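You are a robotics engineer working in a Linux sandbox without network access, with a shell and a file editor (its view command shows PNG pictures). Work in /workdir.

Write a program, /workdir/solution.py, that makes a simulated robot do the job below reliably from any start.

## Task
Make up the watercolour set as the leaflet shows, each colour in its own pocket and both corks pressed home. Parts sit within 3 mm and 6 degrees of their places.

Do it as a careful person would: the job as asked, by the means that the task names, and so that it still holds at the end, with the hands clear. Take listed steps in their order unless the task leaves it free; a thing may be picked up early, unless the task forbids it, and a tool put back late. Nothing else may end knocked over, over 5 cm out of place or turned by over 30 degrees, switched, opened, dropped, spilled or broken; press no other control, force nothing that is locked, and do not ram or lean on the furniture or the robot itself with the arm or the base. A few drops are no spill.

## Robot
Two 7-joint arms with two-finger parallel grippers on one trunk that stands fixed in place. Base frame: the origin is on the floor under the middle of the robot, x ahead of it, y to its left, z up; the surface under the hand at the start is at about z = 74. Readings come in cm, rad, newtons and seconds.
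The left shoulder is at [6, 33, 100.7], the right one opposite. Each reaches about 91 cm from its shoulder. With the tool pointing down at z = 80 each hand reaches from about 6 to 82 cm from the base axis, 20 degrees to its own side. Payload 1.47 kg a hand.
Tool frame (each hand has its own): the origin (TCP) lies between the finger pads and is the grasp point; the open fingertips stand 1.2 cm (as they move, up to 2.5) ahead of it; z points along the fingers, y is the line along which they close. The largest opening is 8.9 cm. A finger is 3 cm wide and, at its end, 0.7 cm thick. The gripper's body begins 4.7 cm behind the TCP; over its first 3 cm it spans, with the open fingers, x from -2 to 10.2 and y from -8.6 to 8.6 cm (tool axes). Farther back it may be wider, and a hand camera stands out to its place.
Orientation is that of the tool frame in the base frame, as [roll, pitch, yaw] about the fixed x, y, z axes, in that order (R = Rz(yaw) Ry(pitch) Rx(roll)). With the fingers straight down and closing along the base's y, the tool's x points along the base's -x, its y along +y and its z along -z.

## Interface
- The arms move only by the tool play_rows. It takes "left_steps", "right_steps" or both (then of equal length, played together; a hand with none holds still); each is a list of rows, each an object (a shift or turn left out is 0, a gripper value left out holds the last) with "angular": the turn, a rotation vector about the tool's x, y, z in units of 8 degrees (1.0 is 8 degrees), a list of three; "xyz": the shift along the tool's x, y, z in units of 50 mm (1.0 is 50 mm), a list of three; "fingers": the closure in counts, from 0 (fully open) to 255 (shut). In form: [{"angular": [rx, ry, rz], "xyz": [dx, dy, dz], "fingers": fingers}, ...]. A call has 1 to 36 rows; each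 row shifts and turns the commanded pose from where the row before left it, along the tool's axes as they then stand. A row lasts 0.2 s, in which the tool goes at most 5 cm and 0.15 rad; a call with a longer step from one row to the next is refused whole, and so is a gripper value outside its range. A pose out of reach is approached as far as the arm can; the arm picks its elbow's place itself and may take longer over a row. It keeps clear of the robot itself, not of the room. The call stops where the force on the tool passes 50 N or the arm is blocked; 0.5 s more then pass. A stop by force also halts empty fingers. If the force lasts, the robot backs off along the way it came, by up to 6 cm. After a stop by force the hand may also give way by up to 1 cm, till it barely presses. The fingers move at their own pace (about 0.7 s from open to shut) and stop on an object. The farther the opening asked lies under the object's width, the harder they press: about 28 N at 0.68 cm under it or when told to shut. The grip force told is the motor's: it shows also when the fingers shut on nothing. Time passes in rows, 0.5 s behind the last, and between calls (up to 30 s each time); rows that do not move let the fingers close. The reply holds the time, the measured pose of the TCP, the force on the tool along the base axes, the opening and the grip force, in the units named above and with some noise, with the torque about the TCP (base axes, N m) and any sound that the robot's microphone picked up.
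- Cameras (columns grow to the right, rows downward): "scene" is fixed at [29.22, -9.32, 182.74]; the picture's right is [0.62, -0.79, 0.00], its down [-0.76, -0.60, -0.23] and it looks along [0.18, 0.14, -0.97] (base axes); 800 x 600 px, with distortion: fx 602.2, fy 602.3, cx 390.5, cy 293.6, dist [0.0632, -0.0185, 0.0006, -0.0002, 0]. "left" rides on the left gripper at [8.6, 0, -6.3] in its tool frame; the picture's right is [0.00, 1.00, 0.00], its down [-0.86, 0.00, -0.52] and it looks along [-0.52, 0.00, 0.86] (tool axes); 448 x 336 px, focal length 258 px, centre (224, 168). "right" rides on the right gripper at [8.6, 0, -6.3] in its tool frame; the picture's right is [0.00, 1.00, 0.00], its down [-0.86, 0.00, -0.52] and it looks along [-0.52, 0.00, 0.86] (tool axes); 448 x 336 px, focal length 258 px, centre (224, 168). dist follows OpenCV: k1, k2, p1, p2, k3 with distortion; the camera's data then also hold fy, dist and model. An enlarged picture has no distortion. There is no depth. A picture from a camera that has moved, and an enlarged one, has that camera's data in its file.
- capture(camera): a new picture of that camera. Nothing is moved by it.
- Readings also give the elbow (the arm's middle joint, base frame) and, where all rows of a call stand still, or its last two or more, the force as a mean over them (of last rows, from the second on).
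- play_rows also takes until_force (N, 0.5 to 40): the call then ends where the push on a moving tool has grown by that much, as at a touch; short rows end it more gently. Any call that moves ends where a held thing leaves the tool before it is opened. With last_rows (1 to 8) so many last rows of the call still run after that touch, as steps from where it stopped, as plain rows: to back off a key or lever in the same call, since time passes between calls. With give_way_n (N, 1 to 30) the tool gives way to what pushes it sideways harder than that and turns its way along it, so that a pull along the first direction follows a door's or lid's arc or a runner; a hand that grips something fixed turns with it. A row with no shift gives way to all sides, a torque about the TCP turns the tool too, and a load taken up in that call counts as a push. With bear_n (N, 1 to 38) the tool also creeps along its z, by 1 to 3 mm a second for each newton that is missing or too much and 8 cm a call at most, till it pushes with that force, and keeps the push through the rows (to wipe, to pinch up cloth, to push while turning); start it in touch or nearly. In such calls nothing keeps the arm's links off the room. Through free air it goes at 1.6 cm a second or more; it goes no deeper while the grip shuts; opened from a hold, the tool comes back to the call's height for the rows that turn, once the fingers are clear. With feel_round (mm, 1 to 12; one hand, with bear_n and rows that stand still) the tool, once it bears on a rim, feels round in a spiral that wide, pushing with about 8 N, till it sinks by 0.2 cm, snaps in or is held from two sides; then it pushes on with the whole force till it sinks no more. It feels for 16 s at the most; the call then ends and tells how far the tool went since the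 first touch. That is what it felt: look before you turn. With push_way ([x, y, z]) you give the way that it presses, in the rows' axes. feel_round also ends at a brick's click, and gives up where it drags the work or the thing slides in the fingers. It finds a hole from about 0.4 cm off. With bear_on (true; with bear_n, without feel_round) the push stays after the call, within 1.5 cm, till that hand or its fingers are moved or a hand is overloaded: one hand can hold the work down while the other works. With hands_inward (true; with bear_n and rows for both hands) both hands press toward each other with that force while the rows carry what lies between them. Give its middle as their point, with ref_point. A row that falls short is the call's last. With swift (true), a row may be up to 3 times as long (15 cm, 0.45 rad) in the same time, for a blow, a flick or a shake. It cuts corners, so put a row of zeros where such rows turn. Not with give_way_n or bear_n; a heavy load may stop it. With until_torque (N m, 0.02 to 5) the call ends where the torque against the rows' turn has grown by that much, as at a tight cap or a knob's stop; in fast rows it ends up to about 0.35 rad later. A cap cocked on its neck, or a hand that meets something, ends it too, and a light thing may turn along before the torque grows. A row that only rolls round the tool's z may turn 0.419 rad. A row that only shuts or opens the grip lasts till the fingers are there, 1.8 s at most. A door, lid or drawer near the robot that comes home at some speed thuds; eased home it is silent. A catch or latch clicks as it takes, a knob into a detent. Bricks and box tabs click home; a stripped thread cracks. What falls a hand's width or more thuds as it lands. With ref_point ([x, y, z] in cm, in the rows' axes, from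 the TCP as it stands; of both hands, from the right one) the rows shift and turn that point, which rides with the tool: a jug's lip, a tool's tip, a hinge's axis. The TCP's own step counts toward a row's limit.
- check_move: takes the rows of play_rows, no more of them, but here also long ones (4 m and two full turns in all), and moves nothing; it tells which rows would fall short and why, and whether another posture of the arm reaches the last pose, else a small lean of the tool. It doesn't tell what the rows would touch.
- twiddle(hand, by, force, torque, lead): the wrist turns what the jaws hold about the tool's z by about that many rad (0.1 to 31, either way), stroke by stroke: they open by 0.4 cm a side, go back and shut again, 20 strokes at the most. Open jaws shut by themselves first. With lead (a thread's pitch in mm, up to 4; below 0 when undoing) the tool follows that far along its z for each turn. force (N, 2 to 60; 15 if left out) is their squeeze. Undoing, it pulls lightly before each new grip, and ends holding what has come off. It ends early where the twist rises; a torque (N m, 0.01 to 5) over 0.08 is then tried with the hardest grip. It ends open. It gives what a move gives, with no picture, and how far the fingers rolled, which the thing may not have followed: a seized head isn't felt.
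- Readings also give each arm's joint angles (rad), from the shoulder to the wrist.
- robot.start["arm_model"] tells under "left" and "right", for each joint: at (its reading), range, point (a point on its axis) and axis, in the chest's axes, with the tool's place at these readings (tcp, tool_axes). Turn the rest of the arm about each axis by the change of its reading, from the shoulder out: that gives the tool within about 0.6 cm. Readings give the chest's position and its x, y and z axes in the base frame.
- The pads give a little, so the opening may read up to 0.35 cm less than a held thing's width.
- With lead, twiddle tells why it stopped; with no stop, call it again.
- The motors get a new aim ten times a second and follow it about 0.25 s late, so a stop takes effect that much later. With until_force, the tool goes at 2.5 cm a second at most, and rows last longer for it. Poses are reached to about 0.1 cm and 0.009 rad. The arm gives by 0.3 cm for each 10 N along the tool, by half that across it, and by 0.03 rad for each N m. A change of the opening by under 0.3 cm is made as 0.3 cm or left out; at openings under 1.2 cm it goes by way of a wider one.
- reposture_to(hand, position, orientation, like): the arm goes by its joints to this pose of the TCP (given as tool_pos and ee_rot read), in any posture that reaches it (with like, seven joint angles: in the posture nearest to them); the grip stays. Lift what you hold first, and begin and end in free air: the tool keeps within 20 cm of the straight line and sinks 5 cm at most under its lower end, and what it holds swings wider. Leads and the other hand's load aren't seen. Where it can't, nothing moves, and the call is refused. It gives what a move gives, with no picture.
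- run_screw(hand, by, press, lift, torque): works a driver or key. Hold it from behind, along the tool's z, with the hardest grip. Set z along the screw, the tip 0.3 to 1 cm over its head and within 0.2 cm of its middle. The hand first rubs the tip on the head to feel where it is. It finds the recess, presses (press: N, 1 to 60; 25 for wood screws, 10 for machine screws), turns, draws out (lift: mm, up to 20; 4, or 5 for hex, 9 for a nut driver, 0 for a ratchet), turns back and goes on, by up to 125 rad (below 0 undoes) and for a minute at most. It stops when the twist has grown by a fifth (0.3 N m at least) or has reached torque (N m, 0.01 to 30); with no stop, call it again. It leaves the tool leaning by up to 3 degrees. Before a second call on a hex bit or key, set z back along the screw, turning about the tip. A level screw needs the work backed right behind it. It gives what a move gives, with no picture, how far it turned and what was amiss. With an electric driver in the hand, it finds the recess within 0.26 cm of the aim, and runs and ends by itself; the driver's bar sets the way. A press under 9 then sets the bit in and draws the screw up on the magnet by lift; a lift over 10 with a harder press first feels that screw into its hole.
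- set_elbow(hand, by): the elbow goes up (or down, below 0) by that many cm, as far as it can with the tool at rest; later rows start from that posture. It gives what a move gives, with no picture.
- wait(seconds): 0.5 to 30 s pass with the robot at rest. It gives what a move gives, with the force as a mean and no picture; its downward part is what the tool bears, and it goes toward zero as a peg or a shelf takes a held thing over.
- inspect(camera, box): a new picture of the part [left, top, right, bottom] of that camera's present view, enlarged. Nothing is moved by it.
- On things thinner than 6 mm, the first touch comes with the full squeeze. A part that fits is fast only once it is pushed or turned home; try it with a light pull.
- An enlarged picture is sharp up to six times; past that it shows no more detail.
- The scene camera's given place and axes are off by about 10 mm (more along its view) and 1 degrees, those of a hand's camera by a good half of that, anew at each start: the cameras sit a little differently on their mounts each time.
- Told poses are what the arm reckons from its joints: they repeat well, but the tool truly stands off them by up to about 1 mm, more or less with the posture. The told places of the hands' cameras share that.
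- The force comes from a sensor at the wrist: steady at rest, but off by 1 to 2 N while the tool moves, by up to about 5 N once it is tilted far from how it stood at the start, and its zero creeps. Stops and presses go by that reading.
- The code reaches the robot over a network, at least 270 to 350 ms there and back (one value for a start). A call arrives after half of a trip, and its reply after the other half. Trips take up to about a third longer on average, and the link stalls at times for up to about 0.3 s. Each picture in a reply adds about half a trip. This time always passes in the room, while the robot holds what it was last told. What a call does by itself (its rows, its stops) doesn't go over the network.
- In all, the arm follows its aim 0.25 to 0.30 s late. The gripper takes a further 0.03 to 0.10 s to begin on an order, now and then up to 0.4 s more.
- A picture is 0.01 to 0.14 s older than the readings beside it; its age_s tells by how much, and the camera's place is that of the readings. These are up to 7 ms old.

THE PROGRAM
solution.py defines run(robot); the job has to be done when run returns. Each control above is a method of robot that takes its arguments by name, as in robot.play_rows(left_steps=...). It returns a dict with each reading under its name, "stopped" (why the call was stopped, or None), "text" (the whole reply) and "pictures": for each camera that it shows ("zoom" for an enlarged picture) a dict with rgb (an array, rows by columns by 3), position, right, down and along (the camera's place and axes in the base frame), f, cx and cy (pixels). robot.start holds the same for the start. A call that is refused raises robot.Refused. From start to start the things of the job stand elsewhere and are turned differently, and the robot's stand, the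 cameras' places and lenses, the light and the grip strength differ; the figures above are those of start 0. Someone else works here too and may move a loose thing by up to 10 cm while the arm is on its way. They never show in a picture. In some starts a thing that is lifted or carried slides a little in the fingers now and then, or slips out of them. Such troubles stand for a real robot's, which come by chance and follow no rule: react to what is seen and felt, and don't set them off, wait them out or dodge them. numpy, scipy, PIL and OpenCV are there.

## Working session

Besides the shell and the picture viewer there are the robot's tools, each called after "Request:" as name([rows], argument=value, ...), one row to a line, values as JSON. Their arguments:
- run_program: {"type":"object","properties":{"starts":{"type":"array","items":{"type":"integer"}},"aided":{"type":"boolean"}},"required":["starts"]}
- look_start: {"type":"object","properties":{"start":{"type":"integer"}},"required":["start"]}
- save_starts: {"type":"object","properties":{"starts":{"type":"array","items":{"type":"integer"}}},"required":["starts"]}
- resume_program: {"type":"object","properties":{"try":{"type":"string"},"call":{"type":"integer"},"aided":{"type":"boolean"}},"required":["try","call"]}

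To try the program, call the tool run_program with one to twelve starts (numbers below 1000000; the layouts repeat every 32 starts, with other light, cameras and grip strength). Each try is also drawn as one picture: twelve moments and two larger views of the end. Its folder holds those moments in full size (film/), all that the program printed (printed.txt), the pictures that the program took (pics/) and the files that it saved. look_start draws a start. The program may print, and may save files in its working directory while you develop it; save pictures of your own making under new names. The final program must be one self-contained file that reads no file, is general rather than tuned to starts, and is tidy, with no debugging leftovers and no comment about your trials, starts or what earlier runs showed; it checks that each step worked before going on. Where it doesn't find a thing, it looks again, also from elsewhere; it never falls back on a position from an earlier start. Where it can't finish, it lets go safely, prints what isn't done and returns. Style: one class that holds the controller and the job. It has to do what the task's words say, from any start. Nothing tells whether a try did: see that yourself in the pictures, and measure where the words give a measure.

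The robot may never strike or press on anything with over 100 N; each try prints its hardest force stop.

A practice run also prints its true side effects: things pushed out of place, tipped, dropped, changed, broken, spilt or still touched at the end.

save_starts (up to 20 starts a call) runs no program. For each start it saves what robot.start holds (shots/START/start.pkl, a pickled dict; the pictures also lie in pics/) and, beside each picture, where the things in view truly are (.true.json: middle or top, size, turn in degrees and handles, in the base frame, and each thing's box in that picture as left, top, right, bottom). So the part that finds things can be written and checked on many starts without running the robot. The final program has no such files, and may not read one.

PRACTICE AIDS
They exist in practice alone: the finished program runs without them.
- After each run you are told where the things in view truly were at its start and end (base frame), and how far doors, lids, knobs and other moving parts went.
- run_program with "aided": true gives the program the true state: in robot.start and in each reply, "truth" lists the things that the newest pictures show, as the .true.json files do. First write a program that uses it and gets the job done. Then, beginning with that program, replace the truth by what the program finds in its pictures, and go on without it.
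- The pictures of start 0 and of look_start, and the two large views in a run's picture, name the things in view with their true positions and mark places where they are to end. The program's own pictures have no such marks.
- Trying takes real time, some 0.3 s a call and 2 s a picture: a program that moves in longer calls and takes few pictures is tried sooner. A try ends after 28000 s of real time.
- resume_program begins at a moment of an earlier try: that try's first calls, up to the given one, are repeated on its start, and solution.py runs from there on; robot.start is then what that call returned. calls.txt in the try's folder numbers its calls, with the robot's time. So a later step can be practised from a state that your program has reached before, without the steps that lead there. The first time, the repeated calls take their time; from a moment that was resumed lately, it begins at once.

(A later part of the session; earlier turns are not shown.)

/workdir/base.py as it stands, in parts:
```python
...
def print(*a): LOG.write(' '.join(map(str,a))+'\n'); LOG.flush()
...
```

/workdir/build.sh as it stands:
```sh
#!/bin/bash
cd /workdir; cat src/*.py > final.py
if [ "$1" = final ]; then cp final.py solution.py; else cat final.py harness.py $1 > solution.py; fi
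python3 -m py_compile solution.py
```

Request:
run_program(starts=[428,429,430,431,432,433,434,435,436,437,438,439])

```text
start 428: the program ran to its end; ended at 633 s after 306 calls; force stops 0; side effects: none; picture: runs/039_start428/film.png
truly, at the start (base frame, cm): beech paint block middle [56.3, -17.7, 76.1], turned -88.0 degrees; yellow paint pan middle [67.8, 5.8, 74.9], turned 129.0 degrees; orange paint pan middle [53.7, 3.8, 74.9], turned -84.0 degrees; red paint pan middle [38.1, 5.9, 74.9], turned -125.0 degrees; pink paint pan middle [38.8, -9.4, 74.9], turned -113.0 degrees; purple paint pan middle [43.4, -15.9, 74.9], turned -176.0 degrees; blue paint pan middle [65.3, 15.5, 74.9], turned 50.0 degrees; green paint pan middle [43.1, 21.7, 74.9], turned 106.0 degrees; black paint pan middle [36.9, 17.2, 74.9], turned -175.0 degrees; teal water jar middle [70.2, -27.0, 76.0], turned 67.0 degrees; grey water jar middle [43.7, -34.9, 76.0], turned -105.0 degrees; mixing dish middle [55.9, -54.0, 74.9], turned 87.0 degrees; wash brush middle [59.1, -41.9, 80.9], turned -91.0 degrees; cork stopper middle [43.8, -22.7, 75.0], turned -169.0 degrees; cork stopper middle [46.0, -45.8, 75.0], turned -164.0 degrees; drilled brush block middle [59.1, -41.9, 75.5], turned -91.0 degrees
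truly, at the end (base frame, cm): beech paint block middle [56.3, -17.7, 76.1], turned -88.0 degrees; yellow paint pan middle [59.3, -6.0, 76.7], turned 92.0 degrees; orange paint pan middle [59.5, -10.0, 76.7], turned -88.0 degrees; red paint pan middle [59.6, -14.0, 76.7], turned -88.0 degrees; pink paint pan middle [59.7, -18.0, 76.7], turned -88.0 degrees; purple paint pan middle [52.5, -6.2, 76.7], turned -88.0 degrees; blue paint pan middle [52.7, -10.2, 76.7], turned -88.0 degrees; green paint pan middle [52.8, -14.2, 76.7], turned 92.0 degrees; black paint pan middle [52.9, -18.2, 76.7], turned 92.0 degrees; teal water jar middle [60.1, -23.1, 77.8], turned 58.0 degrees; grey water jar middle [60.3, -29.1, 77.8], turned -53.0 degrees; mixing dish middle [52.9, -24.2, 76.7], turned 165.0 degrees; wash brush middle [53.1, -30.1, 82.1], turned -78.0 degrees; cork stopper middle [60.1, -23.1, 80.0], turned -174.0 degrees; cork stopper middle [60.3, -29.1, 80.0], turned -142.0 degrees; drilled brush block middle [59.1, -41.9, 75.5], turned -91.0 degrees
The set is made up.

start 429: the program ran to its end; ended at 546 s after 277 calls; force stops 0; side effects: none; picture: runs/039_start429/film.png
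truly, at the start (base frame, cm): beech paint block middle [55.9, -13.9, 76.1], turned -87.0 degrees; yellow paint pan middle [44.3, 11.6, 74.9], turned 2.0 degrees; orange paint pan middle [65.9, 8.3, 74.9], turned 76.0 degrees; red paint pan middle [47.0, 35.0, 74.9], turned 88.0 degrees; pink paint pan middle [52.8, 18.6, 74.9], turned 70.0 degrees; purple paint pan middle [39.2, 22.2, 74.9], turned 65.0 degrees; blue paint pan middle [70.5, -10.1, 74.9], turned -179.0 degrees; green paint pan middle [41.9, -18.1, 74.9], turned 49.0 degrees; black paint pan middle [65.8, 26.1, 74.9], turned 72.0 degrees; teal water jar middle [71.6, -19.8, 76.0], turned -54.0 degrees; grey water jar middle [37.0, -40.0, 76.0], turned -94.0 degrees; mixing dish middle [54.1, -47.0, 74.9], turned -82.0 degrees; wash brush middle [56.0, -37.0, 80.9], turned -107.0 degrees; cork stopper middle [44.5, -26.1, 75.0], turned 174.0 degrees; cork stopper middle [40.1, -0.8, 75.0], turned 150.0 degrees; drilled brush block middle [56.0, -37.0, 75.5], turned -107.0 degrees
truly, at the end (base frame, cm): beech paint block middle [55.9, -13.9, 76.1], turned -87.0 degrees; yellow paint pan middle [58.6, -2.2, 76.7], turned -87.0 degrees; orange paint pan middle [58.8, -6.1, 76.7], turned 93.0 degrees; red paint pan middle [59.1, -10.1, 76.7], turned -87.0 degrees; pink paint pan middle [59.3, -14.1, 76.7], turned -87.0 degrees; purple paint pan middle [51.8, -2.5, 76.7], turned 93.0 degrees; blue paint pan middle [52.0, -6.6, 76.7], turned -87.0 degrees; green paint pan middle [52.3, -10.6, 76.7], turned 93.0 degrees; black paint pan middle [52.5, -14.5, 76.7], turned -87.0 degrees; teal water jar middle [59.9, -19.3, 77.8], turned -66.0 degrees; grey water jar middle [60.2, -25.3, 77.8], turned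 -27.0 degrees; mixing dish middle [52.7, -20.6, 76.7], turned 7.0 degrees; wash brush middle [53.0, -26.6, 82.1], turned -94.0 degrees; cork stopper middle [59.9, -19.3, 80.0], turned 180.0 degrees; cork stopper middle [60.2, -25.3, 80.0], turned 115.0 degrees; drilled brush block middle [56.0, -37.0, 75.5], turned -107.0 degrees
The set is made up.

start 430: the program ran to its end; ended at 606 s after 322 calls; force stops 0; side effects: none; picture: runs/039_start430/film.png
truly, at the start (base frame, cm): beech paint block middle [52.7, -20.3, 76.1], turned 7.0 degrees; yellow paint pan middle [50.9, 14.4, 74.9], turned -74.0 degrees; orange paint pan middle [63.6, 1.5, 74.9], turned -11.0 degrees; red paint pan middle [44.2, 30.1, 74.9], turned -41.0 degrees; pink paint pan middle [40.1, -7.4, 74.9], turned 125.0 degrees; purple paint pan middle [55.2, 3.2, 74.9], turned -56.0 degrees; blue paint pan middle [43.7, 3.8, 74.9], turned 117.0 degrees; green paint pan middle [66.9, 8.9, 74.9], turned 4.0 degrees; black paint pan middle [61.7, 11.6, 74.9], turned -29.0 degrees; teal water jar middle [58.7, -44.5, 76.0], turned 85.0 degrees; grey water jar middle [49.6, -56.3, 76.0], turned 121.0 degrees; mixing dish middle [49.1, -41.4, 74.9], turned -42.0 degrees; wash brush middle [65.3, -36.4, 80.9], turned -66.0 degrees; cork stopper middle [69.7, -53.4, 75.0], turned 134.0 degrees; cork stopper middle [41.6, -35.2, 75.0], turned -46.0 degrees; leaflet middle [83.5, 3.0, 87.3], turned -82.0 degrees
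truly, at the end (base frame, cm): beech paint block middle [52.6, -20.1, 76.1], turned 6.0 degrees; yellow paint pan middle [40.7, -18.0, 76.7], turned -174.0 degrees; orange paint pan middle [44.6, -17.5, 76.7], turned 6.0 degrees; red paint pan middle [48.6, -17.0, 76.7], turned 6.0 degrees; pink paint pan middle [52.6, -16.6, 76.7], turned -173.0 degrees; purple paint pan middle [41.4, -24.7, 76.7], turned 6.0 degrees; blue paint pan middle [45.3, -24.2, 76.7], turned -174.0 degrees; green paint pan middle [49.3, -23.8, 76.7], turned 6.0 degrees; black paint pan middle [53.3, -23.4, 76.7], turned 6.0 degrees; teal water jar middle [57.8, -15.8, 77.8], turned 117.0 degrees; grey water jar middle [63.7, -15.2, 77.8], turned 167.0 degrees; mixing dish middle [59.3, -23.0, 76.7], turned -66.0 degrees; wash brush middle [65.2, -22.3, 82.1], turned -53.0 degrees; cork stopper middle [57.8, -15.8, 80.0], turned 171.0 degrees; cork stopper middle [63.7, -15.2, 80.0], turned -27.0 degrees; drilled brush block middle [65.3, -36.4, 75.5], turned -66.0 degrees
The set is made up.

start 431: the program ran to its end; ended at 524 s after 271 calls; force stops 0; side effects: none; picture: runs/039_start431/film.png
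truly, at the start (base frame, cm): beech paint block middle [56.3, 3.1, 76.1], turned -92.0 degrees; yellow paint pan middle [44.8, 52.0, 74.9], turned 157.0 degrees; orange paint pan middle [37.5, 1.1, 74.9], turned 178.0 degrees; red paint pan middle [44.4, 37.4, 74.9], turned 160.0 degrees; pink paint pan middle [65.3, 23.2, 74.9], turned -115.0 degrees; purple paint pan middle [71.5, 7.7, 74.9], turned -128.0 degrees; blue paint pan middle [58.9, 41.1, 74.9], turned 32.0 degrees; green paint pan middle [59.5, 21.6, 74.9], turned 96.0 degrees; black paint pan middle [48.5, 24.0, 74.9], turned -39.0 degrees; teal water jar middle [41.5, -16.2, 76.0], turned 79.0 degrees; grey water jar middle [49.4, -29.9, 76.0], turned 25.0 degrees; mixing dish middle [72.2, -22.3, 74.9], turned -154.0 degrees; wash brush middle [62.6, -18.1, 80.9], turned -107.0 degrees; cork stopper middle [56.3, -36.3, 75.0], turned 147.0 degrees; cork stopper middle [79.3, -27.5, 75.0], turned 86.0 degrees; drilled brush block middle [62.6, -18.1, 75.5], turned -107.0 degrees
truly, at the end (base frame, cm): beech paint block middle [56.3, 3.1, 76.1], turned -92.0 degrees; yellow paint pan middle [60.1, 14.6, 76.7], turned 88.0 degrees; orange paint pan middle [59.9, 10.6, 76.7], turned 88.0 degrees; red paint pan middle [59.8, 6.6, 76.7], turned 88.0 degrees; pink paint pan middle [59.6, 2.6, 76.7], turned 88.0 degrees; purple paint pan middle [53.3, 14.8, 76.7], turned -92.0 degrees; blue paint pan middle [53.1, 10.9, 76.7], turned -92.0 degrees; green paint pan middle [53.0, 6.9, 76.7], turned 88.0 degrees; black paint pan middle [52.8, 2.9, 76.7], turned -92.0 degrees; teal water jar middle [59.7, -2.6, 77.8], turned 70.0 degrees; grey water jar middle [59.4, -8.6, 77.8], turned 76.0 degrees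; mixing dish middle [52.4, -3.2, 76.7], turned -116.0 degrees; wash brush middle [52.1, -9.1, 82.1], turned -94.0 degrees; cork stopper middle [59.7, -2.6, 80.0], turned -180.0 degrees; cork stopper middle [59.5, -8.6, 80.0], turned 106.0 degrees
The set is made up.

start 432: the program ran to its end; ended at 566 s after 283 calls; force stops 0; side effects: none; picture: runs/039_start432/film.png
truly, at the start (base frame, cm): beech paint block middle [63.3, -10.3, 76.1], turned 88.0 degrees; yellow paint pan middle [43.7, 17.5, 74.9], turned -49.0 degrees; orange paint pan middle [62.0, 10.3, 74.9], turned -53.0 degrees; red paint pan middle [54.9, 14.0, 74.9], turned 145.0 degrees; pink paint pan middle [71.1, 11.5, 74.9], turned 39.0 degrees; purple paint pan middle [47.6, -14.3, 74.9], turned 120.0 degrees; blue paint pan middle [54.8, 24.4, 74.9], turned -145.0 degrees; green paint pan middle [47.3, 2.0, 74.9], turned 152.0 degrees; black paint pan middle [72.1, 19.1, 74.9], turned 1.0 degrees; teal water jar middle [53.4, -45.8, 76.0], turned -10.0 degrees; grey water jar middle [55.5, -34.5, 76.0], turned -106.0 degrees; mixing dish middle [47.9, -23.6, 74.9], turned -162.0 degrees; wash brush middle [77.8, -35.4, 80.9], turned -71.0 degrees; cork stopper middle [62.4, -29.6, 75.0], turned -79.0 degrees; cork stopper middle [62.2, -47.1, 75.0], turned -36.0 degrees; drilled brush block middle [77.8, -35.4, 75.5], turned -71.0 degrees
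truly, at the end (base frame, cm): beech paint block middle [63.3, -10.3, 76.1], turned 88.0 degrees; yellow paint pan middle [59.6, -21.9, 76.7], turned -92.0 degrees; orange paint pan middle [59.7, -17.9, 76.7], turned -92.0 degrees; red paint pan middle [59.8, -13.9, 76.7], turned -92.0 degrees; pink paint pan middle [59.9, -9.8, 76.7], turned -92.0 degrees; purple paint pan middle [66.4, -22.0, 76.7], turned 88.0 degrees; blue paint pan middle [66.5, -18.1, 76.7], turned -92.0 degrees; green paint pan middle [66.6, -14.1, 76.7], turned -92.0 degrees; black paint pan middle [66.7, -10.0, 76.7], turned -92.0 degrees; grey water jar middle [60.1, 1.4, 77.8], turned -58.0 degrees; mixing dish middle [67.1, -4.1, 76.7], turned -118.0 degrees; wash brush middle [67.3, 1.9, 82.1], turned -40.0 degrees; cork stopper middle [60.1, 1.4, 80.0], turned -95.0 degrees
The set is made up.

start 433: the program ran to its end; ended at 686 s after 332 calls; force stops 0; side effects: none; picture: runs/039_start433/film.png
truly, at the start (base frame, cm): beech paint block middle [61.9, -13.6, 76.1], turned -96.0 degrees; yellow paint pan middle [53.6, 9.1, 74.9], turned -110.0 degrees; orange paint pan middle [66.5, 14.6, 74.9], turned 145.0 degrees; red paint pan middle [39.3, 18.4, 74.9], turned -109.0 degrees; pink paint pan middle [44.1, 28.3, 74.9], turned 9.0 degrees; purple paint pan middle [45.5, 0.4, 74.9], turned -159.0 degrees; blue paint pan middle [52.9, 22.2, 74.9], turned 163.0 degrees; green paint pan middle [59.0, 20.1, 74.9], turned 32.0 degrees; black paint pan middle [43.2, 34.6, 74.9], turned -164.0 degrees; teal water jar middle [48.2, -25.5, 76.0], turned 169.0 degrees; grey water jar middle [46.6, -14.7, 76.0], turned -72.0 degrees; mixing dish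 middle [38.3, -36.6, 74.9], turned 16.0 degrees; wash brush middle [52.1, -36.7, 80.9], turned -121.0 degrees; cork stopper middle [41.2, -49.9, 75.0], turned -55.0 degrees; cork stopper middle [67.0, -38.3, 75.0], turned 178.0 degrees; drilled brush block middle [52.1, -36.7, 75.5], turned -121.0 degrees
truly, at the end (base frame, cm): beech paint block middle [61.9, -13.6, 76.1], turned -96.0 degrees; yellow paint pan middle [66.5, -2.5, 76.7], turned -96.0 degrees; orange paint pan middle [66.1, -6.4, 76.7], turned 84.0 degrees; red paint pan middle [65.6, -10.5, 76.7], turned -96.0 degrees; pink paint pan middle [65.2, -14.4, 76.7], turned 84.0 degrees; purple paint pan middle [59.8, -1.8, 76.7], turned -96.0 degrees; blue paint pan middle [59.3, -5.7, 76.7], turned 84.0 degrees; green paint pan middle [58.9, -9.6, 76.7], turned -96.0 degrees; black paint pan middle [58.4, -13.6, 76.7], turned 84.0 degrees; teal water jar middle [64.9, -19.6, 77.8], turned 158.0 degrees; grey water jar middle [64.3, -25.5, 77.8], turned -43.0 degrees; mixing dish middle [57.6, -19.6, 76.7], turned 67.0 degrees; wash brush middle [56.9, -25.5, 82.1], turned -108.0 degrees; cork stopper middle [64.3, -25.5, 80.0], turned -21.0 degrees; cork stopper middle [64.9, -19.6, 80.0], turned -163.0 degrees; drilled brush block middle [52.1, -36.7, 75.5], turned -121.0 degrees
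The set is made up.

start 434: the program ran to its end; ended at 561 s after 277 calls; force stops 0; side effects: none; picture: runs/039_start434/film.png
truly, at the start (base frame, cm): beech paint block middle [69.4, 6.5, 76.1], turned -90.0 degrees; yellow paint pan middle [56.0, 13.2, 74.9], turned 76.0 degrees; orange paint pan middle [48.8, 39.0, 74.9], turned 46.0 degrees; red paint pan middle [63.5, 29.5, 74.9], turned -101.0 degrees; pink paint pan middle [55.5, 25.0, 74.9], turned 78.0 degrees; purple paint pan middle [49.9, 2.7, 74.9], turned 52.0 degrees; blue paint pan middle [48.5, 15.8, 74.9], turned 88.0 degrees; green paint pan middle [74.0, 26.2, 74.9], turned -62.0 degrees; black paint pan middle [55.1, 38.2, 74.9], turned -168.0 degrees; teal water jar middle [54.5, -4.7, 76.0], turned 78.0 degrees; grey water jar middle [62.1, -29.4, 76.0], turned -101.0 degrees; mixing dish middle [58.7, -15.9, 74.9], turned 138.0 degrees; wash brush middle [69.5, -20.4, 80.9], turned -92.0 degrees; cork stopper middle [88.2, -20.7, 75.0], turned 142.0 degrees; cork stopper middle [71.3, -27.6, 75.0], turned -88.0 degrees; drilled brush block middle [69.5, -20.4, 75.5], turned -92.0 degrees
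truly, at the end (base frame, cm): beech paint block middle [69.5, 6.5, 76.1], turned -90.0 degrees; yellow paint pan middle [72.9, 18.1, 76.7], turned 90.0 degrees; orange paint pan middle [72.9, 14.1, 76.7], turned -90.0 degrees; red paint pan middle [72.9, 10.1, 76.7], turned 90.0 degrees; pink paint pan middle [72.8, 6.2, 76.7], turned -91.0 degrees; purple paint pan middle [66.2, 18.2, 76.7], turned 90.0 degrees; blue paint pan middle [66.1, 14.2, 76.7], turned 90.0 degrees; green paint pan middle [66.1, 10.1, 76.7], turned -91.0 degrees; black paint pan middle [66.0, 6.2, 76.7], turned 90.0 degrees; teal water jar middle [73.1, 0.9, 77.8], turned 105.0 degrees; grey water jar middle [73.0, -5.1, 77.8], turned -68.0 degrees; mixing dish middle [65.8, 0.1, 76.7], turned 164.0 degrees; wash brush middle [65.8, -5.8, 82.1], turned -79.0 degrees; cork stopper middle [73.0, -5.1, 80.0], turned 156.0 degrees; cork stopper middle [73.1, 0.9, 80.0], turned -126.0 degrees
The set is made up.

start 435: the program ran to its end; ended at 595 s after 297 calls; force stops 0; side effects: none; picture: runs/039_start435/film.png
truly, at the start (base frame, cm): beech paint block middle [54.0, -5.2, 76.1], turned -168.0 degrees; yellow paint pan middle [70.1, 26.7, 74.9], turned -35.0 degrees; orange paint pan middle [58.2, 38.2, 74.9], turned -22.0 degrees; red paint pan middle [43.6, 12.0, 74.9], turned 56.0 degrees; pink paint pan middle [49.7, 21.2, 74.9], turned -117.0 degrees; purple paint pan middle [38.9, 28.4, 74.9], turned 82.0 degrees; blue paint pan middle [46.5, 36.5, 74.9], turned -124.0 degrees; green paint pan middle [68.8, 9.2, 74.9], turned -110.0 degrees; black paint pan middle [59.9, 12.5, 74.9], turned -49.0 degrees; teal water jar middle [75.5,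 -15.5, 76.0], turned 107.0 degrees; grey water jar middle [57.0, -46.9, 76.0], turned 30.0 degrees; mixing dish middle [38.5, -21.9, 74.9], turned -147.0 degrees; wash brush middle [58.6, -28.1, 80.9], turned -59.0 degrees; cork stopper middle [49.9, -22.4, 75.0], turned 6.0 degrees; cork stopper middle [35.8, -34.6, 75.0], turned 82.0 degrees; drilled brush block middle [58.6, -28.1, 75.5], turned -59.0 degrees
truly, at the end (base frame, cm): beech paint block middle [54.0, -5.2, 76.1], turned -168.0 degrees; yellow paint pan middle [66.0, -6.1, 76.7], turned 12.0 degrees; orange paint pan middle [62.1, -6.9, 76.7], turned 12.0 degrees; red paint pan middle [58.2, -7.8, 76.7], turned 12.0 degrees; pink paint pan middle [54.3, -8.6, 76.7], turned -168.0 degrees; purple paint pan middle [64.6, 0.5, 76.7], turned 12.0 degrees; blue paint pan middle [60.7, -0.2, 76.7], turned -168.0 degrees; green paint pan middle [56.7, -1.1, 76.7], turned 12.0 degrees; black paint pan middle [52.9, -1.9, 76.7], turned 12.0 degrees; teal water jar middle [49.3, -9.8, 77.8], turned 92.0 degrees; grey water jar middle [43.4, -11.1, 77.8], turned 76.0 degrees; mixing dish middle [46.9, -3.0, 76.7], turned -100.0 degrees; wash brush middle [41.1, -4.3, 82.1], turned -24.0 degrees; cork stopper middle [49.3, -9.8, 80.0], turned 20.0 degrees; cork stopper middle [43.4, -11.1, 80.0], turned 115.0 degrees; drilled brush block middle [58.6, -28.1, 75.5], turned -59.0 degrees
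The set is made up.

start 436: the program ran to its end; ended at 528 s after 268 calls; force stops 0; side effects: none; picture: runs/039_start436/film.png
truly, at the start (base frame, cm): beech paint block middle [65.0, 2.9, 76.1], turned -84.0 degrees; yellow paint pan middle [67.3, 39.7, 74.9], turned 103.0 degrees; orange paint pan middle [49.1, 12.5, 74.9], turned -134.0 degrees; red paint pan middle [51.3, -3.5, 74.9], turned -156.0 degrees; pink paint pan middle [59.1, 50.1, 74.9], turned 46.0 degrees; purple paint pan middle [43.2, 43.1, 74.9], turned 22.0 degrees; blue paint pan middle [59.0, 22.3, 74.9], turned 123.0 degrees; green paint pan middle [55.0, 44.2, 74.9], turned -112.0 degrees; black paint pan middle [69.4, 26.9, 74.9], turned -42.0 degrees; teal water jar middle [42.7, -14.9, 76.0], turned -93.0 degrees; grey water jar middle [74.6, -22.9, 76.0], turned -166.0 degrees; mixing dish middle [52.0, -35.3, 74.9], turned 106.0 degrees; wash brush middle [58.9, -21.5, 80.9], turned -121.0 degrees; cork stopper middle [63.7, -30.1, 75.0], turned 167.0 degrees; cork stopper middle [43.3, 0.7, 75.0], turned -112.0 degrees; drilled brush block middle [58.9, -21.5, 75.5], turned -121.0 degrees
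truly, at the end (base frame, cm): beech paint block middle [65.0, 2.9, 76.1], turned -83.0 degrees; yellow paint pan middle [67.0, 14.8, 76.7], turned 96.0 degrees; orange paint pan middle [67.5, 10.8, 76.7], turned 96.0 degrees; red paint pan middle [67.9, 6.8, 76.7], turned 96.0 degrees; pink paint pan middle [68.4, 2.9, 76.7], turned -84.0 degrees; purple paint pan middle [60.2, 14.0, 76.7], turned -84.0 degrees; blue paint pan middle [60.7, 10.1, 76.7], turned 97.0 degrees; green paint pan middle [61.2, 6.1, 76.7], turned 97.0 degrees; black paint pan middle [61.6, 2.1, 76.7], turned -84.0 degrees; teal water jar middle [69.2, -2.2, 77.8], turned -85.0 degrees; grey water jar middle [69.9, -8.2, 77.8], turned -123.0 degrees; mixing dish middle [62.1, -3.9, 76.7], turned 166.0 degrees; wash brush middle [62.8, -9.8, 82.1], turned -111.0 degrees; cork stopper middle [69.2, -2.2, 80.0], turned -165.0 degrees; cork stopper middle [69.9, -8.2, 80.0], turned -148.0 degrees; drilled brush block middle [58.8, -21.4, 75.5], turned -121.0 degrees
The set is made up.

start 437: the program ran to its end; ended at 648 s after 302 calls; force stops 0; side effects: none; picture: runs/039_start437/film.png
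truly, at the start (base frame, cm): beech paint block middle [68.6, -10.9, 76.1], turned -87.0 degrees; yellow paint pan middle [54.9, -5.1, 74.9], turned -122.0 degrees; orange paint pan middle [78.5, 21.3, 74.9], turned -63.0 degrees; red paint pan middle [61.8, 9.8, 74.9], turned 120.0 degrees; pink paint pan middle [52.3, 37.0, 74.9], turned -80.0 degrees; purple paint pan middle [47.4, 22.1, 74.9], turned -41.0 degrees; blue paint pan middle [65.4, 28.7, 74.9], turned 83.0 degrees; green paint pan middle [82.2, 3.2, 74.9], turned 105.0 degrees; black paint pan middle [48.5, 27.9, 74.9], turned -117.0 degrees; teal water jar middle [63.3, -33.7, 76.0], turned -87.0 degrees; grey water jar middle [66.5, -48.0, 76.0], turned 167.0 degrees; mixing dish middle [55.9, -12.3, 74.9], turned 16.0 degrees; wash brush middle [74.9, -37.7, 80.9], turned -120.0 degrees; cork stopper middle [62.0, -39.1, 75.0], turned -93.0 degrees; cork stopper middle [50.6, -19.5, 75.0], turned 153.0 degrees
truly, at the end (base frame, cm): beech paint block middle [68.7, -10.9, 76.1], turned -87.0 degrees; yellow paint pan middle [71.4, 0.9, 76.7], turned -87.0 degrees; orange paint pan middle [71.6, -3.1, 76.7], turned -87.0 degrees; red paint pan middle [71.8, -7.1, 76.7], turned 93.0 degrees; pink paint pan middle [72.0, -11.2, 76.7], turned -87.0 degrees; purple paint pan middle [64.6, 0.5, 76.7], turned -87.0 degrees; blue paint pan middle [64.8, -3.4, 76.7], turned -87.0 degrees; green paint pan middle [65.0, -7.4, 76.7], turned 93.0 degrees; black paint pan middle [65.2, -11.5, 76.7], turned -87.0 degrees; teal water jar middle [72.6, -16.3, 77.8], turned -132.0 degrees; grey water jar middle [72.9, -22.3, 77.8], turned -126.0 degrees; mixing dish middle [65.3, -17.4, 76.7], turned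 53.0 degrees; wash brush middle [65.7, -23.4, 82.1], turned -107.0 degrees; cork stopper middle [72.6, -16.3, 80.0], turned -72.0 degrees; cork stopper middle [72.9, -22.3, 80.0], turned 145.0 degrees; drilled brush block middle [74.9, -37.7, 75.5], turned -120.0 degrees
The set is made up.

start 438: the program ran to its end; ended at 582 s after 307 calls; force stops 0; side effects: none; picture: runs/039_start438/film.png
truly, at the start (base frame, cm): beech paint block middle [57.8, -17.3, 76.1], turned -82.0 degrees; yellow paint pan middle [52.0, 23.1, 74.9], turned -116.0 degrees; orange paint pan middle [54.6, 30.7, 74.9], turned -21.0 degrees; red paint pan middle [60.7, 4.3, 74.9], turned 109.0 degrees; pink paint pan middle [52.9, 8.2, 74.9], turned 179.0 degrees; purple paint pan middle [36.8, -11.8, 74.9], turned -71.0 degrees; blue paint pan middle [42.7, -8.2, 74.9], turned 127.0 degrees; green paint pan middle [62.0, 16.4, 74.9], turned -51.0 degrees; black paint pan middle [42.6, 29.0, 74.9], turned 172.0 degrees; teal water jar middle [62.5, -49.0, 76.0], turned 173.0 degrees; grey water jar middle [72.8, -31.1, 76.0], turned -163.0 degrees; mixing dish middle [49.4, -50.4, 74.9], turned 80.0 degrees; wash brush middle [69.0, -41.4, 80.9], turned -71.0 degrees; cork stopper middle [43.1, -27.5, 75.0], turned -145.0 degrees; cork stopper middle [46.5, -39.9, 75.0], turned -21.0 degrees; leaflet middle [81.9, 0.2, 87.3], turned -91.0 degrees
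truly, at the end (base frame, cm): beech paint block middle [57.8, -17.3, 76.1], turned -82.0 degrees; yellow paint pan middle [59.5, -5.3, 76.7], turned -81.0 degrees; orange paint pan middle [60.0, -9.3, 76.7], turned -82.0 degrees; red paint pan middle [60.6, -13.3, 76.7], turned 99.0 degrees; pink paint pan middle [61.2, -17.2, 76.7], turned 98.0 degrees; purple paint pan middle [52.7, -6.3, 76.7], turned -82.0 degrees; blue paint pan middle [53.3, -10.3, 76.7], turned 98.0 degrees; green paint pan middle [53.9, -14.2, 76.7], turned -82.0 degrees; black paint pan middle [54.5, -18.2, 76.7], turned 98.0 degrees; teal water jar middle [62.2, -22.3, 77.8], turned -161.0 degrees; grey water jar middle [63.1, -28.3, 77.8], turned 154.0 degrees; mixing dish middle [55.2, -24.2, 76.7], turned 143.0 degrees; wash brush middle [56.0, -30.1, 82.1], turned -60.0 degrees; cork stopper middle [63.1, -28.3, 80.0], turned -149.0 degrees; cork stopper middle [62.2, -22.3, 80.0], turned -1.0 degrees; drilled brush block middle [69.0, -41.4, 75.5], turned -71.0 degrees
The set is made up.

start 439: the program ran to its end; ended at 577 s after 295 calls; force stops 0; side effects: none; picture: runs/039_start439/film.png
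truly, at the start (base frame, cm): beech paint block middle [55.5, -18.2, 76.1], turned 3.0 degrees; yellow paint pan middle [48.6, 1.3, 74.9], turned 160.0 degrees; orange paint pan middle [56.2, -5.8, 74.9], turned -60.0 degrees; red paint pan middle [48.1, -5.6, 74.9], turned -64.0 degrees; pink paint pan middle [70.1, 4.2, 74.9], turned 84.0 degrees; purple paint pan middle [46.2, 12.2, 74.9], turned -115.0 degrees; blue paint pan middle [54.9, 1.1, 74.9], turned -59.0 degrees; green paint pan middle [36.9, 11.6, 74.9], turned 73.0 degrees; black paint pan middle [62.1, 23.8, 74.9], turned 99.0 degrees; teal water jar middle [41.8, -51.4, 76.0], turned -42.0 degrees; grey water jar middle [54.8, -30.3, 76.0], turned 15.0 degrees; mixing dish middle [61.1, -50.3, 74.9], turned 21.0 degrees; wash brush middle [66.4, -38.0, 80.9], turned -94.0 degrees; cork stopper middle [54.2, -46.7, 75.0], turned -10.0 degrees; cork stopper middle [41.3, -32.8, 75.0], turned 13.0 degrees; drilled brush block middle [66.4, -38.0, 75.5], turned -94.0 degrees
truly, at the end (base frame, cm): beech paint block middle [55.5, -18.2, 76.1], turned 3.0 degrees; yellow paint pan middle [43.7, -15.4, 76.7], turned -178.0 degrees; orange paint pan middle [47.7, -15.2, 76.7], turned 3.0 degrees; red paint pan middle [51.7, -14.9, 76.7], turned -177.0 degrees; pink paint pan middle [55.7, -14.7, 76.7], turned -177.0 degrees; purple paint pan middle [44.0, -22.1, 76.7], turned -177.0 degrees; blue paint pan middle [48.0, -21.9, 76.7], turned 3.0 degrees; green paint pan middle [52.0, -21.7, 76.7], turned 3.0 degrees; black paint pan middle [56.0, -21.6, 76.7], turned -177.0 degrees; teal water jar middle [60.9, -14.3, 77.8], turned 3.0 degrees; grey water jar middle [66.9, -14.0, 77.8], turned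 30.0 degrees; mixing dish middle [62.0, -21.5, 76.7], turned 5.0 degrees; wash brush middle [68.0, -21.2, 82.1], turned -78.0 degrees; cork stopper middle [60.9, -14.3, 80.0], turned 25.0 degrees; cork stopper middle [66.9, -14.0, 80.0], turned 28.0 degrees; drilled brush block middle [66.4, -38.0, 75.5], turned -94.0 degrees
The set is made up.
```

```bash
cd /workdir && cat > t84.py <<'E'
import sys,glob,cv2,numpy as np
ims=[]
for d in sorted(glob.glob(f'runs/{sys.argv[1]}_*')):
    f=sorted(glob.glob(d+'/pics/*.png'))[-1]; im=cv2.imread(f); cv2.putText(im,d[-3:]+' '+f.split('/')[-1],(3,16),0,.55,(0,255,255),2); ims.append(im)
    L=[l.split() for l in open(d+'/calls.txt')]
    s=''.join({'play_rows':'.','capture':'C','inspect':'I','reposture_to':'R'}.get(l[3],'?') for l in L if len(l)>3)
    i=s.index('C....',20)
    print(d[5:],'inspects',s.count('I'),i); print('   ',s[i:])
cv2.imwrite('/tmp/last.png',np.vstack([np.hstack(ims[i:i+3]) for i in range(0,len(ims),3)]))
E
python3 t84.py 039; head -5 runs/039_start428/calls.txt; sed -n 60,75p runs/039_start428/calls.txt
```

```text
039_start428 inspects 25 62
    C.....IC..I..C.C.....IC..I..C.C.....IC..I..C.C......C.C.C.C.C.C.....IC..I..C.C.....IC..I..C..R.C.....IC..I..C.C.....IC..I..C.C.....IC..I..C..C.....IC..I..C.C.....IC..I..C.C.....IC.........C.C.....IC.........C.C.....IC..I..C.C.....IC....C.C.C..R
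039_start429 inspects 25 46
    C.....IC..I..C.C.....IC..I..C.C.....IC..I..C.C.....IC..I..C.C.....IC..I..C..R.C.....IC..I..C.C.....IC..I..C..R.C.....IC..I..C..C.....IC..I..C.C.....IC..I..C.C.....IC.........C.C.....IC.........C.C.....IC..I..C.C.....IC....C.C.C..R
039_start430 inspects 31 60
    C.....IC..I..C.C.C..C.....IC..I.....I.....I.....I.....I......IC..I..C.C.....IC..I..C.C.....IC..I..C.C.....IC..I..C.C.....IC..I..C.C.....IC..I..C.C.....IC..I..C..R.C.....IC..I..C.C.....IC..I..C.C.....IC.........C.C.....IC.........C.C.....IC..I..C.C.....IC....C.C.
039_start431 inspects 25 47
    C.....IC..I..C.C.....IC..I..C.C.....IC..I..C.C.....IC..I..C.C.....IC..I..C.C.....IC..I..C.C.....IC..I..C.C.....IC..I..C.C.....IC..I..C..C.....IC..I..C.C.....IC.........C.C.....IC.........C.C.....IC..I..C.C.....IC....C.C.C..R
039_start432 inspects 25 52
    C.....IC..I..C.C.....IC..I..C.C.....IC..I..C..C.....IC..I..C..R.C.....IC..I..C.C.....IC..I..C.C.....IC..I..C..R.C.....IC..I..C..C.....IC..I..C.C.....IC..I..C.C.....IC.........C.C.....IC.........C.C.....IC..I..C.C.....IC....C.C.C..R
039_start433 inspects 25 62
    C.....IC..I..C..C.....IC..I..C..C.....IC..I..C.C.....IC..I..C.C.....IC..I..C..R.C.....IC..I..C.C.......C.C.C.C.C..R...........C.C.C.C.C.C.....IC..I..C.C.....IC..I..C..R.C.....IC..I..C.C.....IC..I..C.C.....IC.........C.C.....IC.........C.C.....IC..I..C.C.....IC....C.C..R
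039_start434 inspects 25 45
    C.....IC..I..C.C.....IC..I..C.C.....IC..I..C.C.....IC..I..C.C.....IC..I..C.C.....IC..I..C.C.....IC..I..C.C.....IC..I..C.C.....IC..I..C..C.....IC..I..C.C.....IC.........C.C.........C.....IC.........C.C.....IC..I..C.C.....IC....C.C..R
039_start435 inspects 25 65
    C.....IC..I..C.C.....IC..I..C..R.C.....IC..I..C.C.....IC..I..C.C.....IC..I..C..R.C.....IC..I..C.R.C.....IC..I..C.C.....IC..I..C..R.C.....IC..I..C.C.....IC..I..C.C.....IC.........C.C.....IC.........C.C.....IC..I..C.C.....IC....C.C.C.
039_start436 inspects 25 45
    C.....IC..I..C.C.....IC..I..C.C.....IC..I..C.C.....IC..I..C.C.....IC..I..C.C.....IC..I..C.C.....IC..I..C.C.....IC..I..C.C.....IC..I..C..C.....IC..I..C.C.....IC.........C.C.....IC.........C.C.....IC..I..C.C.....IC....C.C..R.
039_start437 inspects 25 45
    C.....IC..I..C.C.....IC..I..C..C.....IC..I..C..R.C..........C.....IC..I..C.C.....IC..I..C..R.C.....IC..I..C..C..........C.....IC..I..C..R..C.....IC..I..C.C.....IC..I..C.C.....IC..I..C.C.....IC.........C.C.....IC.........C.C.....IC..I..C.C.....IC....C.C.C..R
039_start438 inspects 25 66
    C.....IC..I..C.C.....IC..I..C.C.....IC..I..C.C.....IC..I..C.C.....IC..I..C.C.....IC..I..C.C.....IC..I..C.C.....IC..I..C..C.....IC..I..C.C.....IC..I..C.C.....IC.........C.C.....IC.........C.C.......C.C.C.C.C.C.....IC..I..C.C.....IC....C.C..R
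039_start439 inspects 25 62
    C.....IC..I..C.C.....IC..I..C.C.....IC..I..C..R.C.....IC..I..C.C.....IC..I..C.C.....IC..I..C..R.C.....IC..I..C..R.C.....IC..I..C..R.C.....IC..I..C.C.....IC..I..C.C.....IC.........C.C.....IC.........C.C.....IC..I..C.C.....IC....C.C.C.
1 3.0 s play_rows
2 7.6 s reposture_to
3 9.8 s play_rows
4 14.5 s reposture_to
5 16.8 s play_rows
60 146.6 s play_rows
61 146.9 s capture
62 153.0 s play_rows
63 153.4 s capture
64 154.9 s play_rows
65 157.7 s play_rows
66 159.1 s play_rows
67 160.7 s play_rows
68 163.1 s play_rows
69 163.6 s inspect
70 164.7 s capture
71 166.5 s play_rows
72 170.8 s play_rows
73 171.2 s inspect
74 173.1 s play_rows
75 174.9 s play_rows
```

View /tmp/last.png

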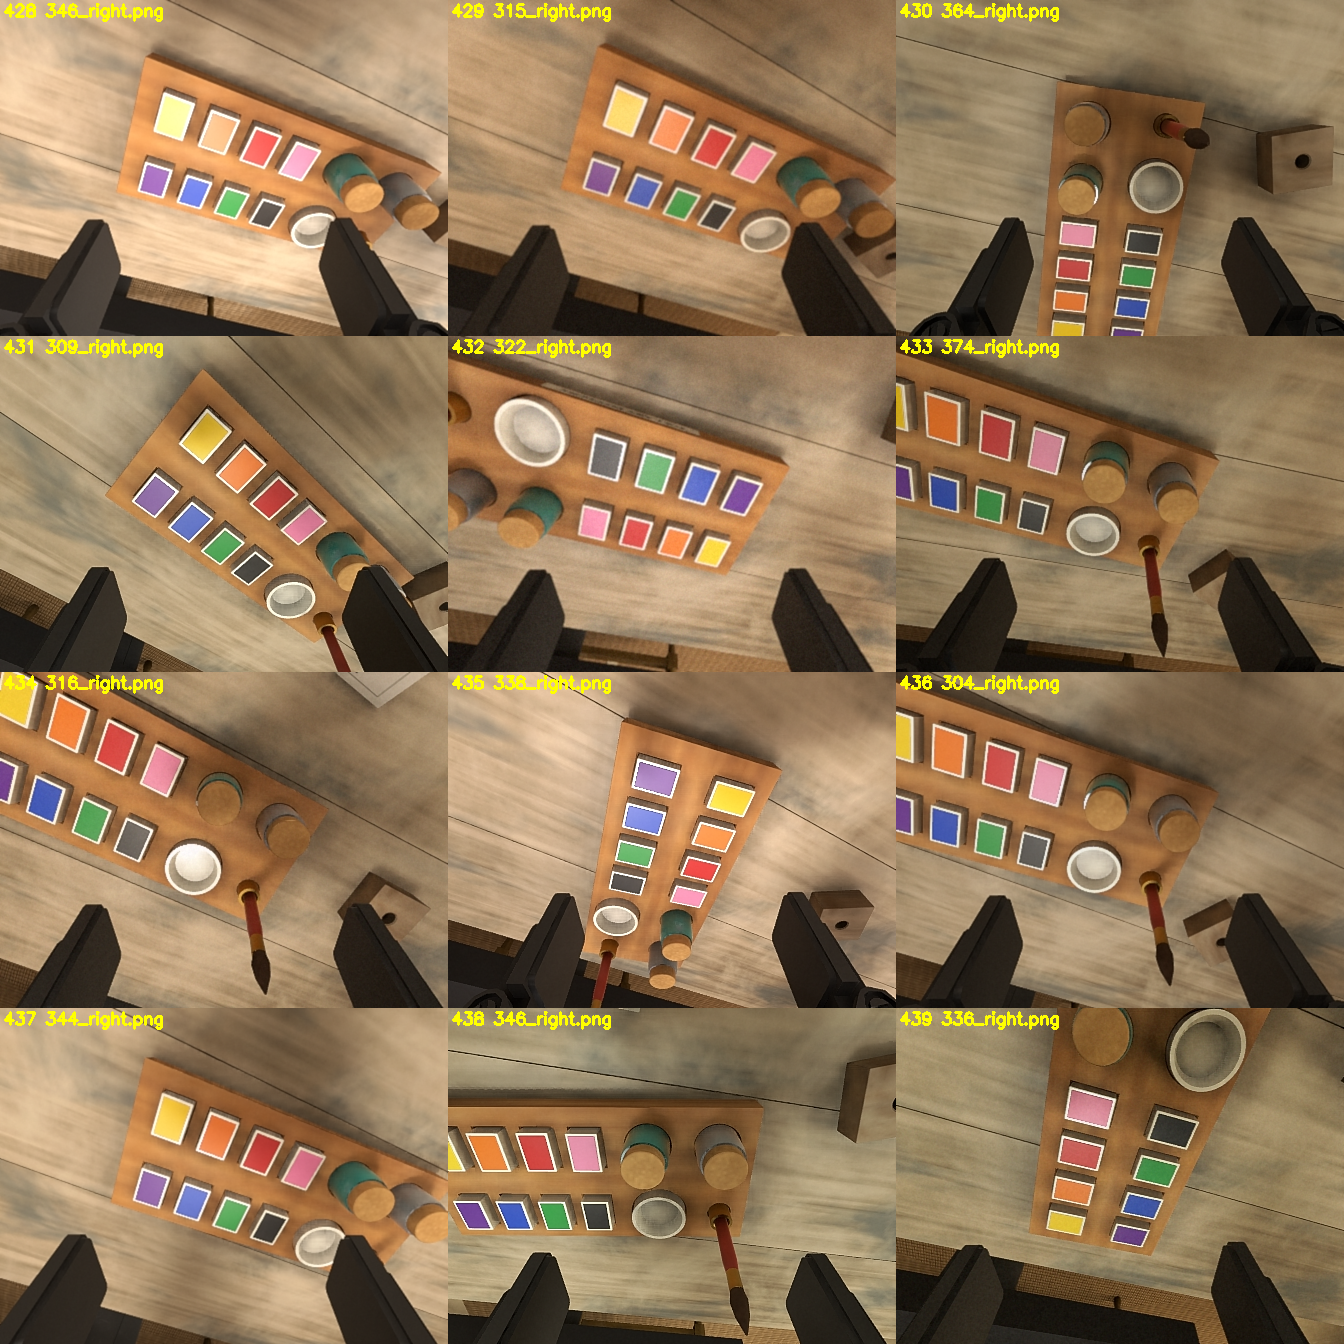

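```bash
cd /workdir && cat > t85.py <<'E'
import sys,glob,cv2,numpy as np
ims=[]
for a in sys.argv[1:]:
    run,lo,hi=a.split(':'); d='runs/'+run
    L=[l.split() for l in open(d+'/calls.txt')]
    s=''.join({'play_rows':'.','capture':'C','inspect':'I','reposture_to':'R'}.get(l[3],'?') for l in L if len(l)>3)
    pics=sorted(f for f in glob.glob(d+'/pics/*.png') if '/000_' not in f);idx=[i for i,c in enumerate(s) if c in 'CI']
    for i,f in zip(idx,pics):
        if int(lo)<=i+1<=int(hi):
            im=cv2.resize(cv2.imread(f),(400,300));cv2.putText(im,f'{run[-3:]} call {i+1}',(3,16),0,.55,(0,255,255),2);ims.append(im)
ims+=[0*ims[0]]*(-len(ims)%4)
cv2.imwrite('/tmp/s.png',np.vstack([np.hstack(ims[i:i+4]) for i in range(0,len(ims),4)]))
E
python3 t85.py 039_start430:70:130; sed -n 74,128p runs/039_start430/calls.txt | tr '\n' ';'
```

```text
74 166.7 s capture;75 170.4 s play_rows;76 170.6 s capture;77 174.2 s play_rows;78 174.5 s capture;79 179.5 s play_rows;80 185.3 s play_rows;81 185.6 s capture;82 187.0 s play_rows;83 189.6 s play_rows;84 191.0 s play_rows;85 192.4 s play_rows;86 195.7 s play_rows;87 196.0 s inspect;88 197.0 s capture;89 198.6 s play_rows;90 202.3 s play_rows;91 202.6 s inspect;92 204.6 s play_rows;93 206.0 s play_rows;94 207.0 s play_rows;95 208.1 s play_rows;96 210.8 s play_rows;97 211.1 s inspect;98 213.1 s play_rows;99 214.5 s play_rows;100 215.6 s play_rows;101 216.6 s play_rows;102 219.4 s play_rows;103 219.7 s inspect;104 221.7 s play_rows;105 223.1 s play_rows;106 224.1 s play_rows;107 225.1 s play_rows;108 228.0 s play_rows;109 228.2 s inspect;110 230.3 s play_rows;111 231.7 s play_rows;112 232.7 s play_rows;113 233.8 s play_rows;114 236.6 s play_rows;115 236.9 s inspect;116 239.0 s play_rows;117 240.4 s play_rows;118 241.4 s play_rows;119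 242.4 s play_rows;120 243.8 s play_rows;121 245.2 s play_rows;122 245.5 s inspect;123 246.6 s capture;124 247.9 s play_rows;125 252.2 s play_rows;126 252.4 s inspect;127 254.2 s play_rows;128 255.9 s play_rows;
```

View /tmp/s.png

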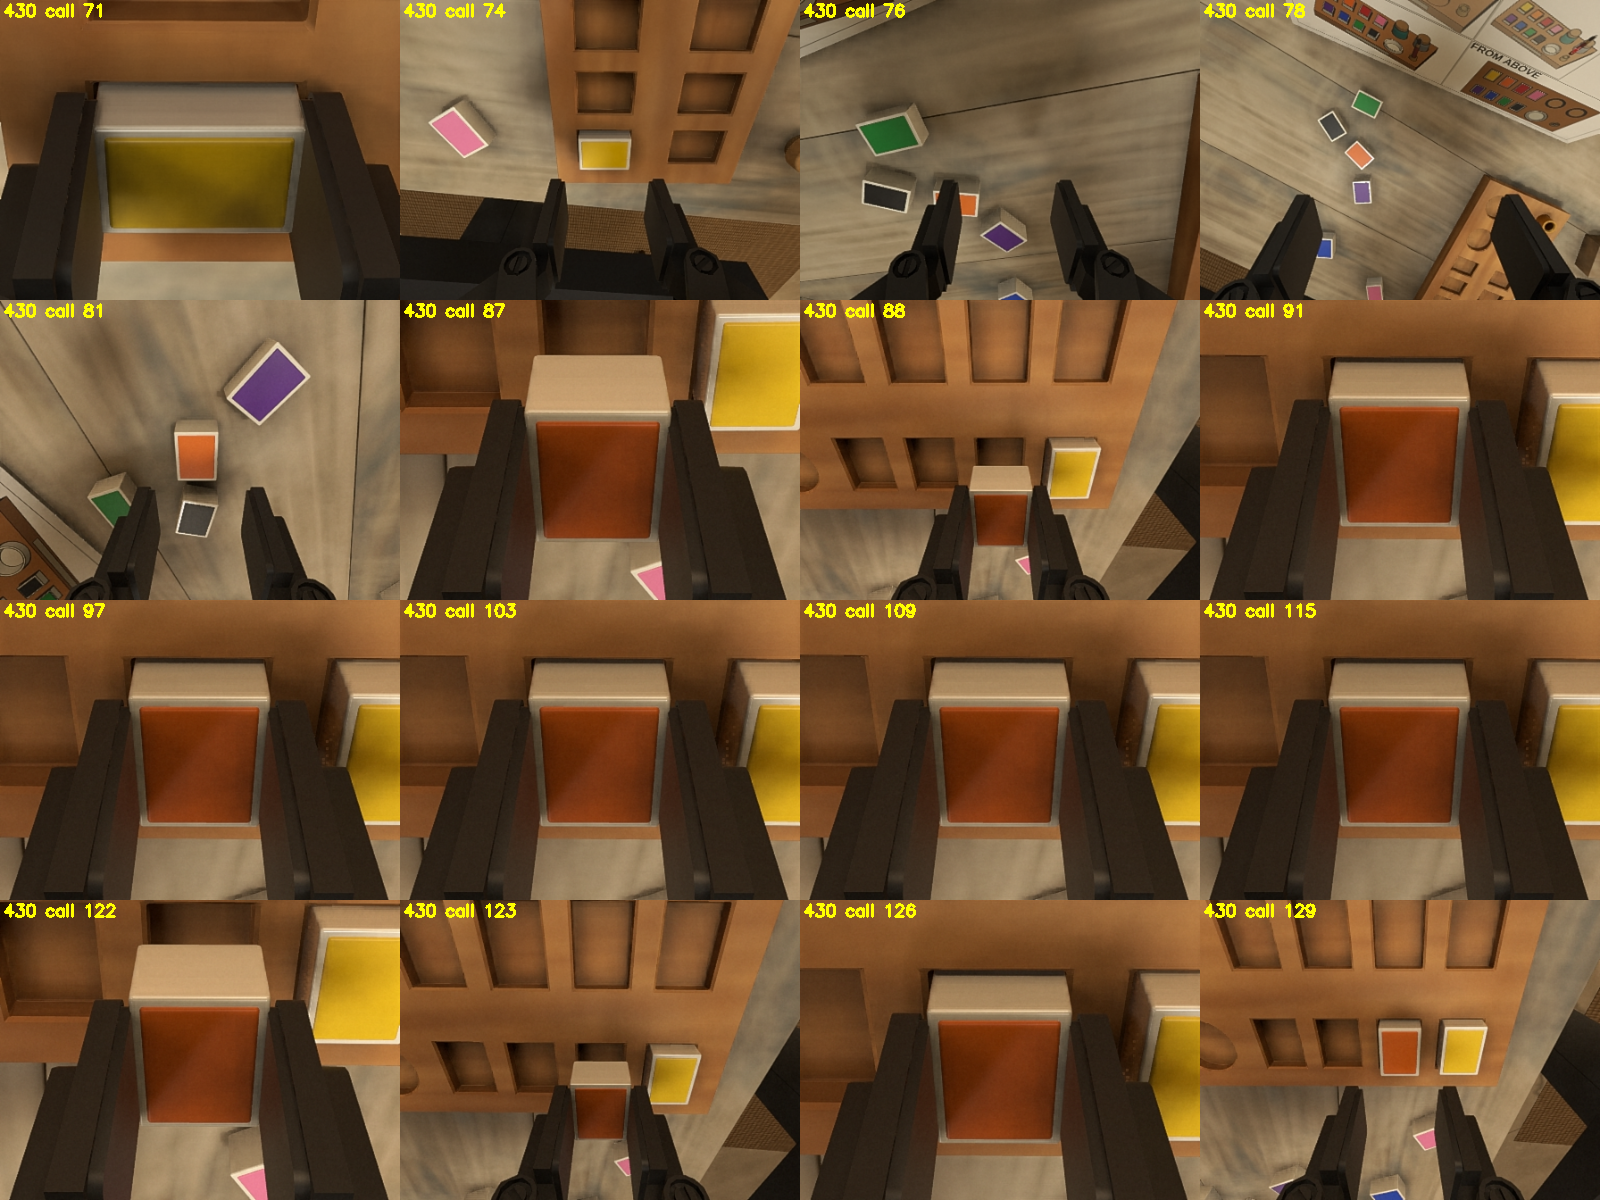

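```bash
cd /workdir && ./build.sh && python3 t85.py 039_start428:104:124 039_start438:262:285 && cp /tmp/s.png /tmp/a.png && python3 t85.py 039_start433:155:205 && cp /tmp/s.png /tmp/b.png
```

```text
(no output)
```

Request:
run_program(starts=[430], aided=true)

```text
start 430: the program ran to its end; ended at 561 s after 289 calls; force stops 0; side effects: none; picture: runs/040_start430/film.png
truly, at the start (base frame, cm): beech paint block middle [52.7, -20.3, 76.1], turned 7.0 degrees; yellow paint pan middle [50.9, 14.4, 74.9], turned -74.0 degrees; orange paint pan middle [63.6, 1.5, 74.9], turned -11.0 degrees; red paint pan middle [44.2, 30.1, 74.9], turned -41.0 degrees; pink paint pan middle [40.1, -7.4, 74.9], turned 125.0 degrees; purple paint pan middle [55.2, 3.2, 74.9], turned -56.0 degrees; blue paint pan middle [43.7, 3.8, 74.9], turned 117.0 degrees; green paint pan middle [66.9, 8.9, 74.9], turned 4.0 degrees; black paint pan middle [61.7, 11.6, 74.9], turned -29.0 degrees; teal water jar middle [58.7, -44.5, 76.0], turned 85.0 degrees; grey water jar middle [49.6, -56.3, 76.0], turned 121.0 degrees; mixing dish middle [49.1, -41.4, 74.9], turned -42.0 degrees; wash brush middle [65.3, -36.4, 80.9], turned -66.0 degrees; cork stopper middle [69.7, -53.4, 75.0], turned 134.0 degrees; cork stopper middle [41.6, -35.2, 75.0], turned -46.0 degrees; leaflet middle [83.5, 3.0, 87.3], turned -82.0 degrees
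truly, at the end (base frame, cm): beech paint block middle [52.7, -20.3, 76.1], turned 7.0 degrees; yellow paint pan middle [40.8, -18.4, 76.7], turned -173.0 degrees; orange paint pan middle [44.7, -17.8, 76.7], turned 7.0 degrees; red paint pan middle [48.7, -17.4, 76.7], turned -173.0 degrees; pink paint pan middle [52.7, -16.9, 76.7], turned 7.0 degrees; purple paint pan middle [41.6, -25.1, 76.7], turned 7.0 degrees; blue paint pan middle [45.5, -24.6, 76.7], turned 7.0 degrees; green paint pan middle [49.5, -24.1, 76.7], turned 6.0 degrees; black paint pan middle [53.5, -23.7, 76.7], turned 7.0 degrees; teal water jar middle [57.9, -16.0, 77.8], turned 116.0 degrees; grey water jar middle [63.9, -15.3, 77.8], turned 166.0 degrees; mixing dish middle [59.4, -23.1, 76.7], turned -66.0 degrees; wash brush middle [65.4, -22.5, 82.1], turned -53.0 degrees; cork stopper middle [57.9, -16.0, 80.0], turned 170.0 degrees; cork stopper middle [63.9, -15.3, 80.0], turned -28.0 degrees; drilled brush block middle [65.3, -36.4, 75.5], turned -66.0 degrees
The set is made up.
```

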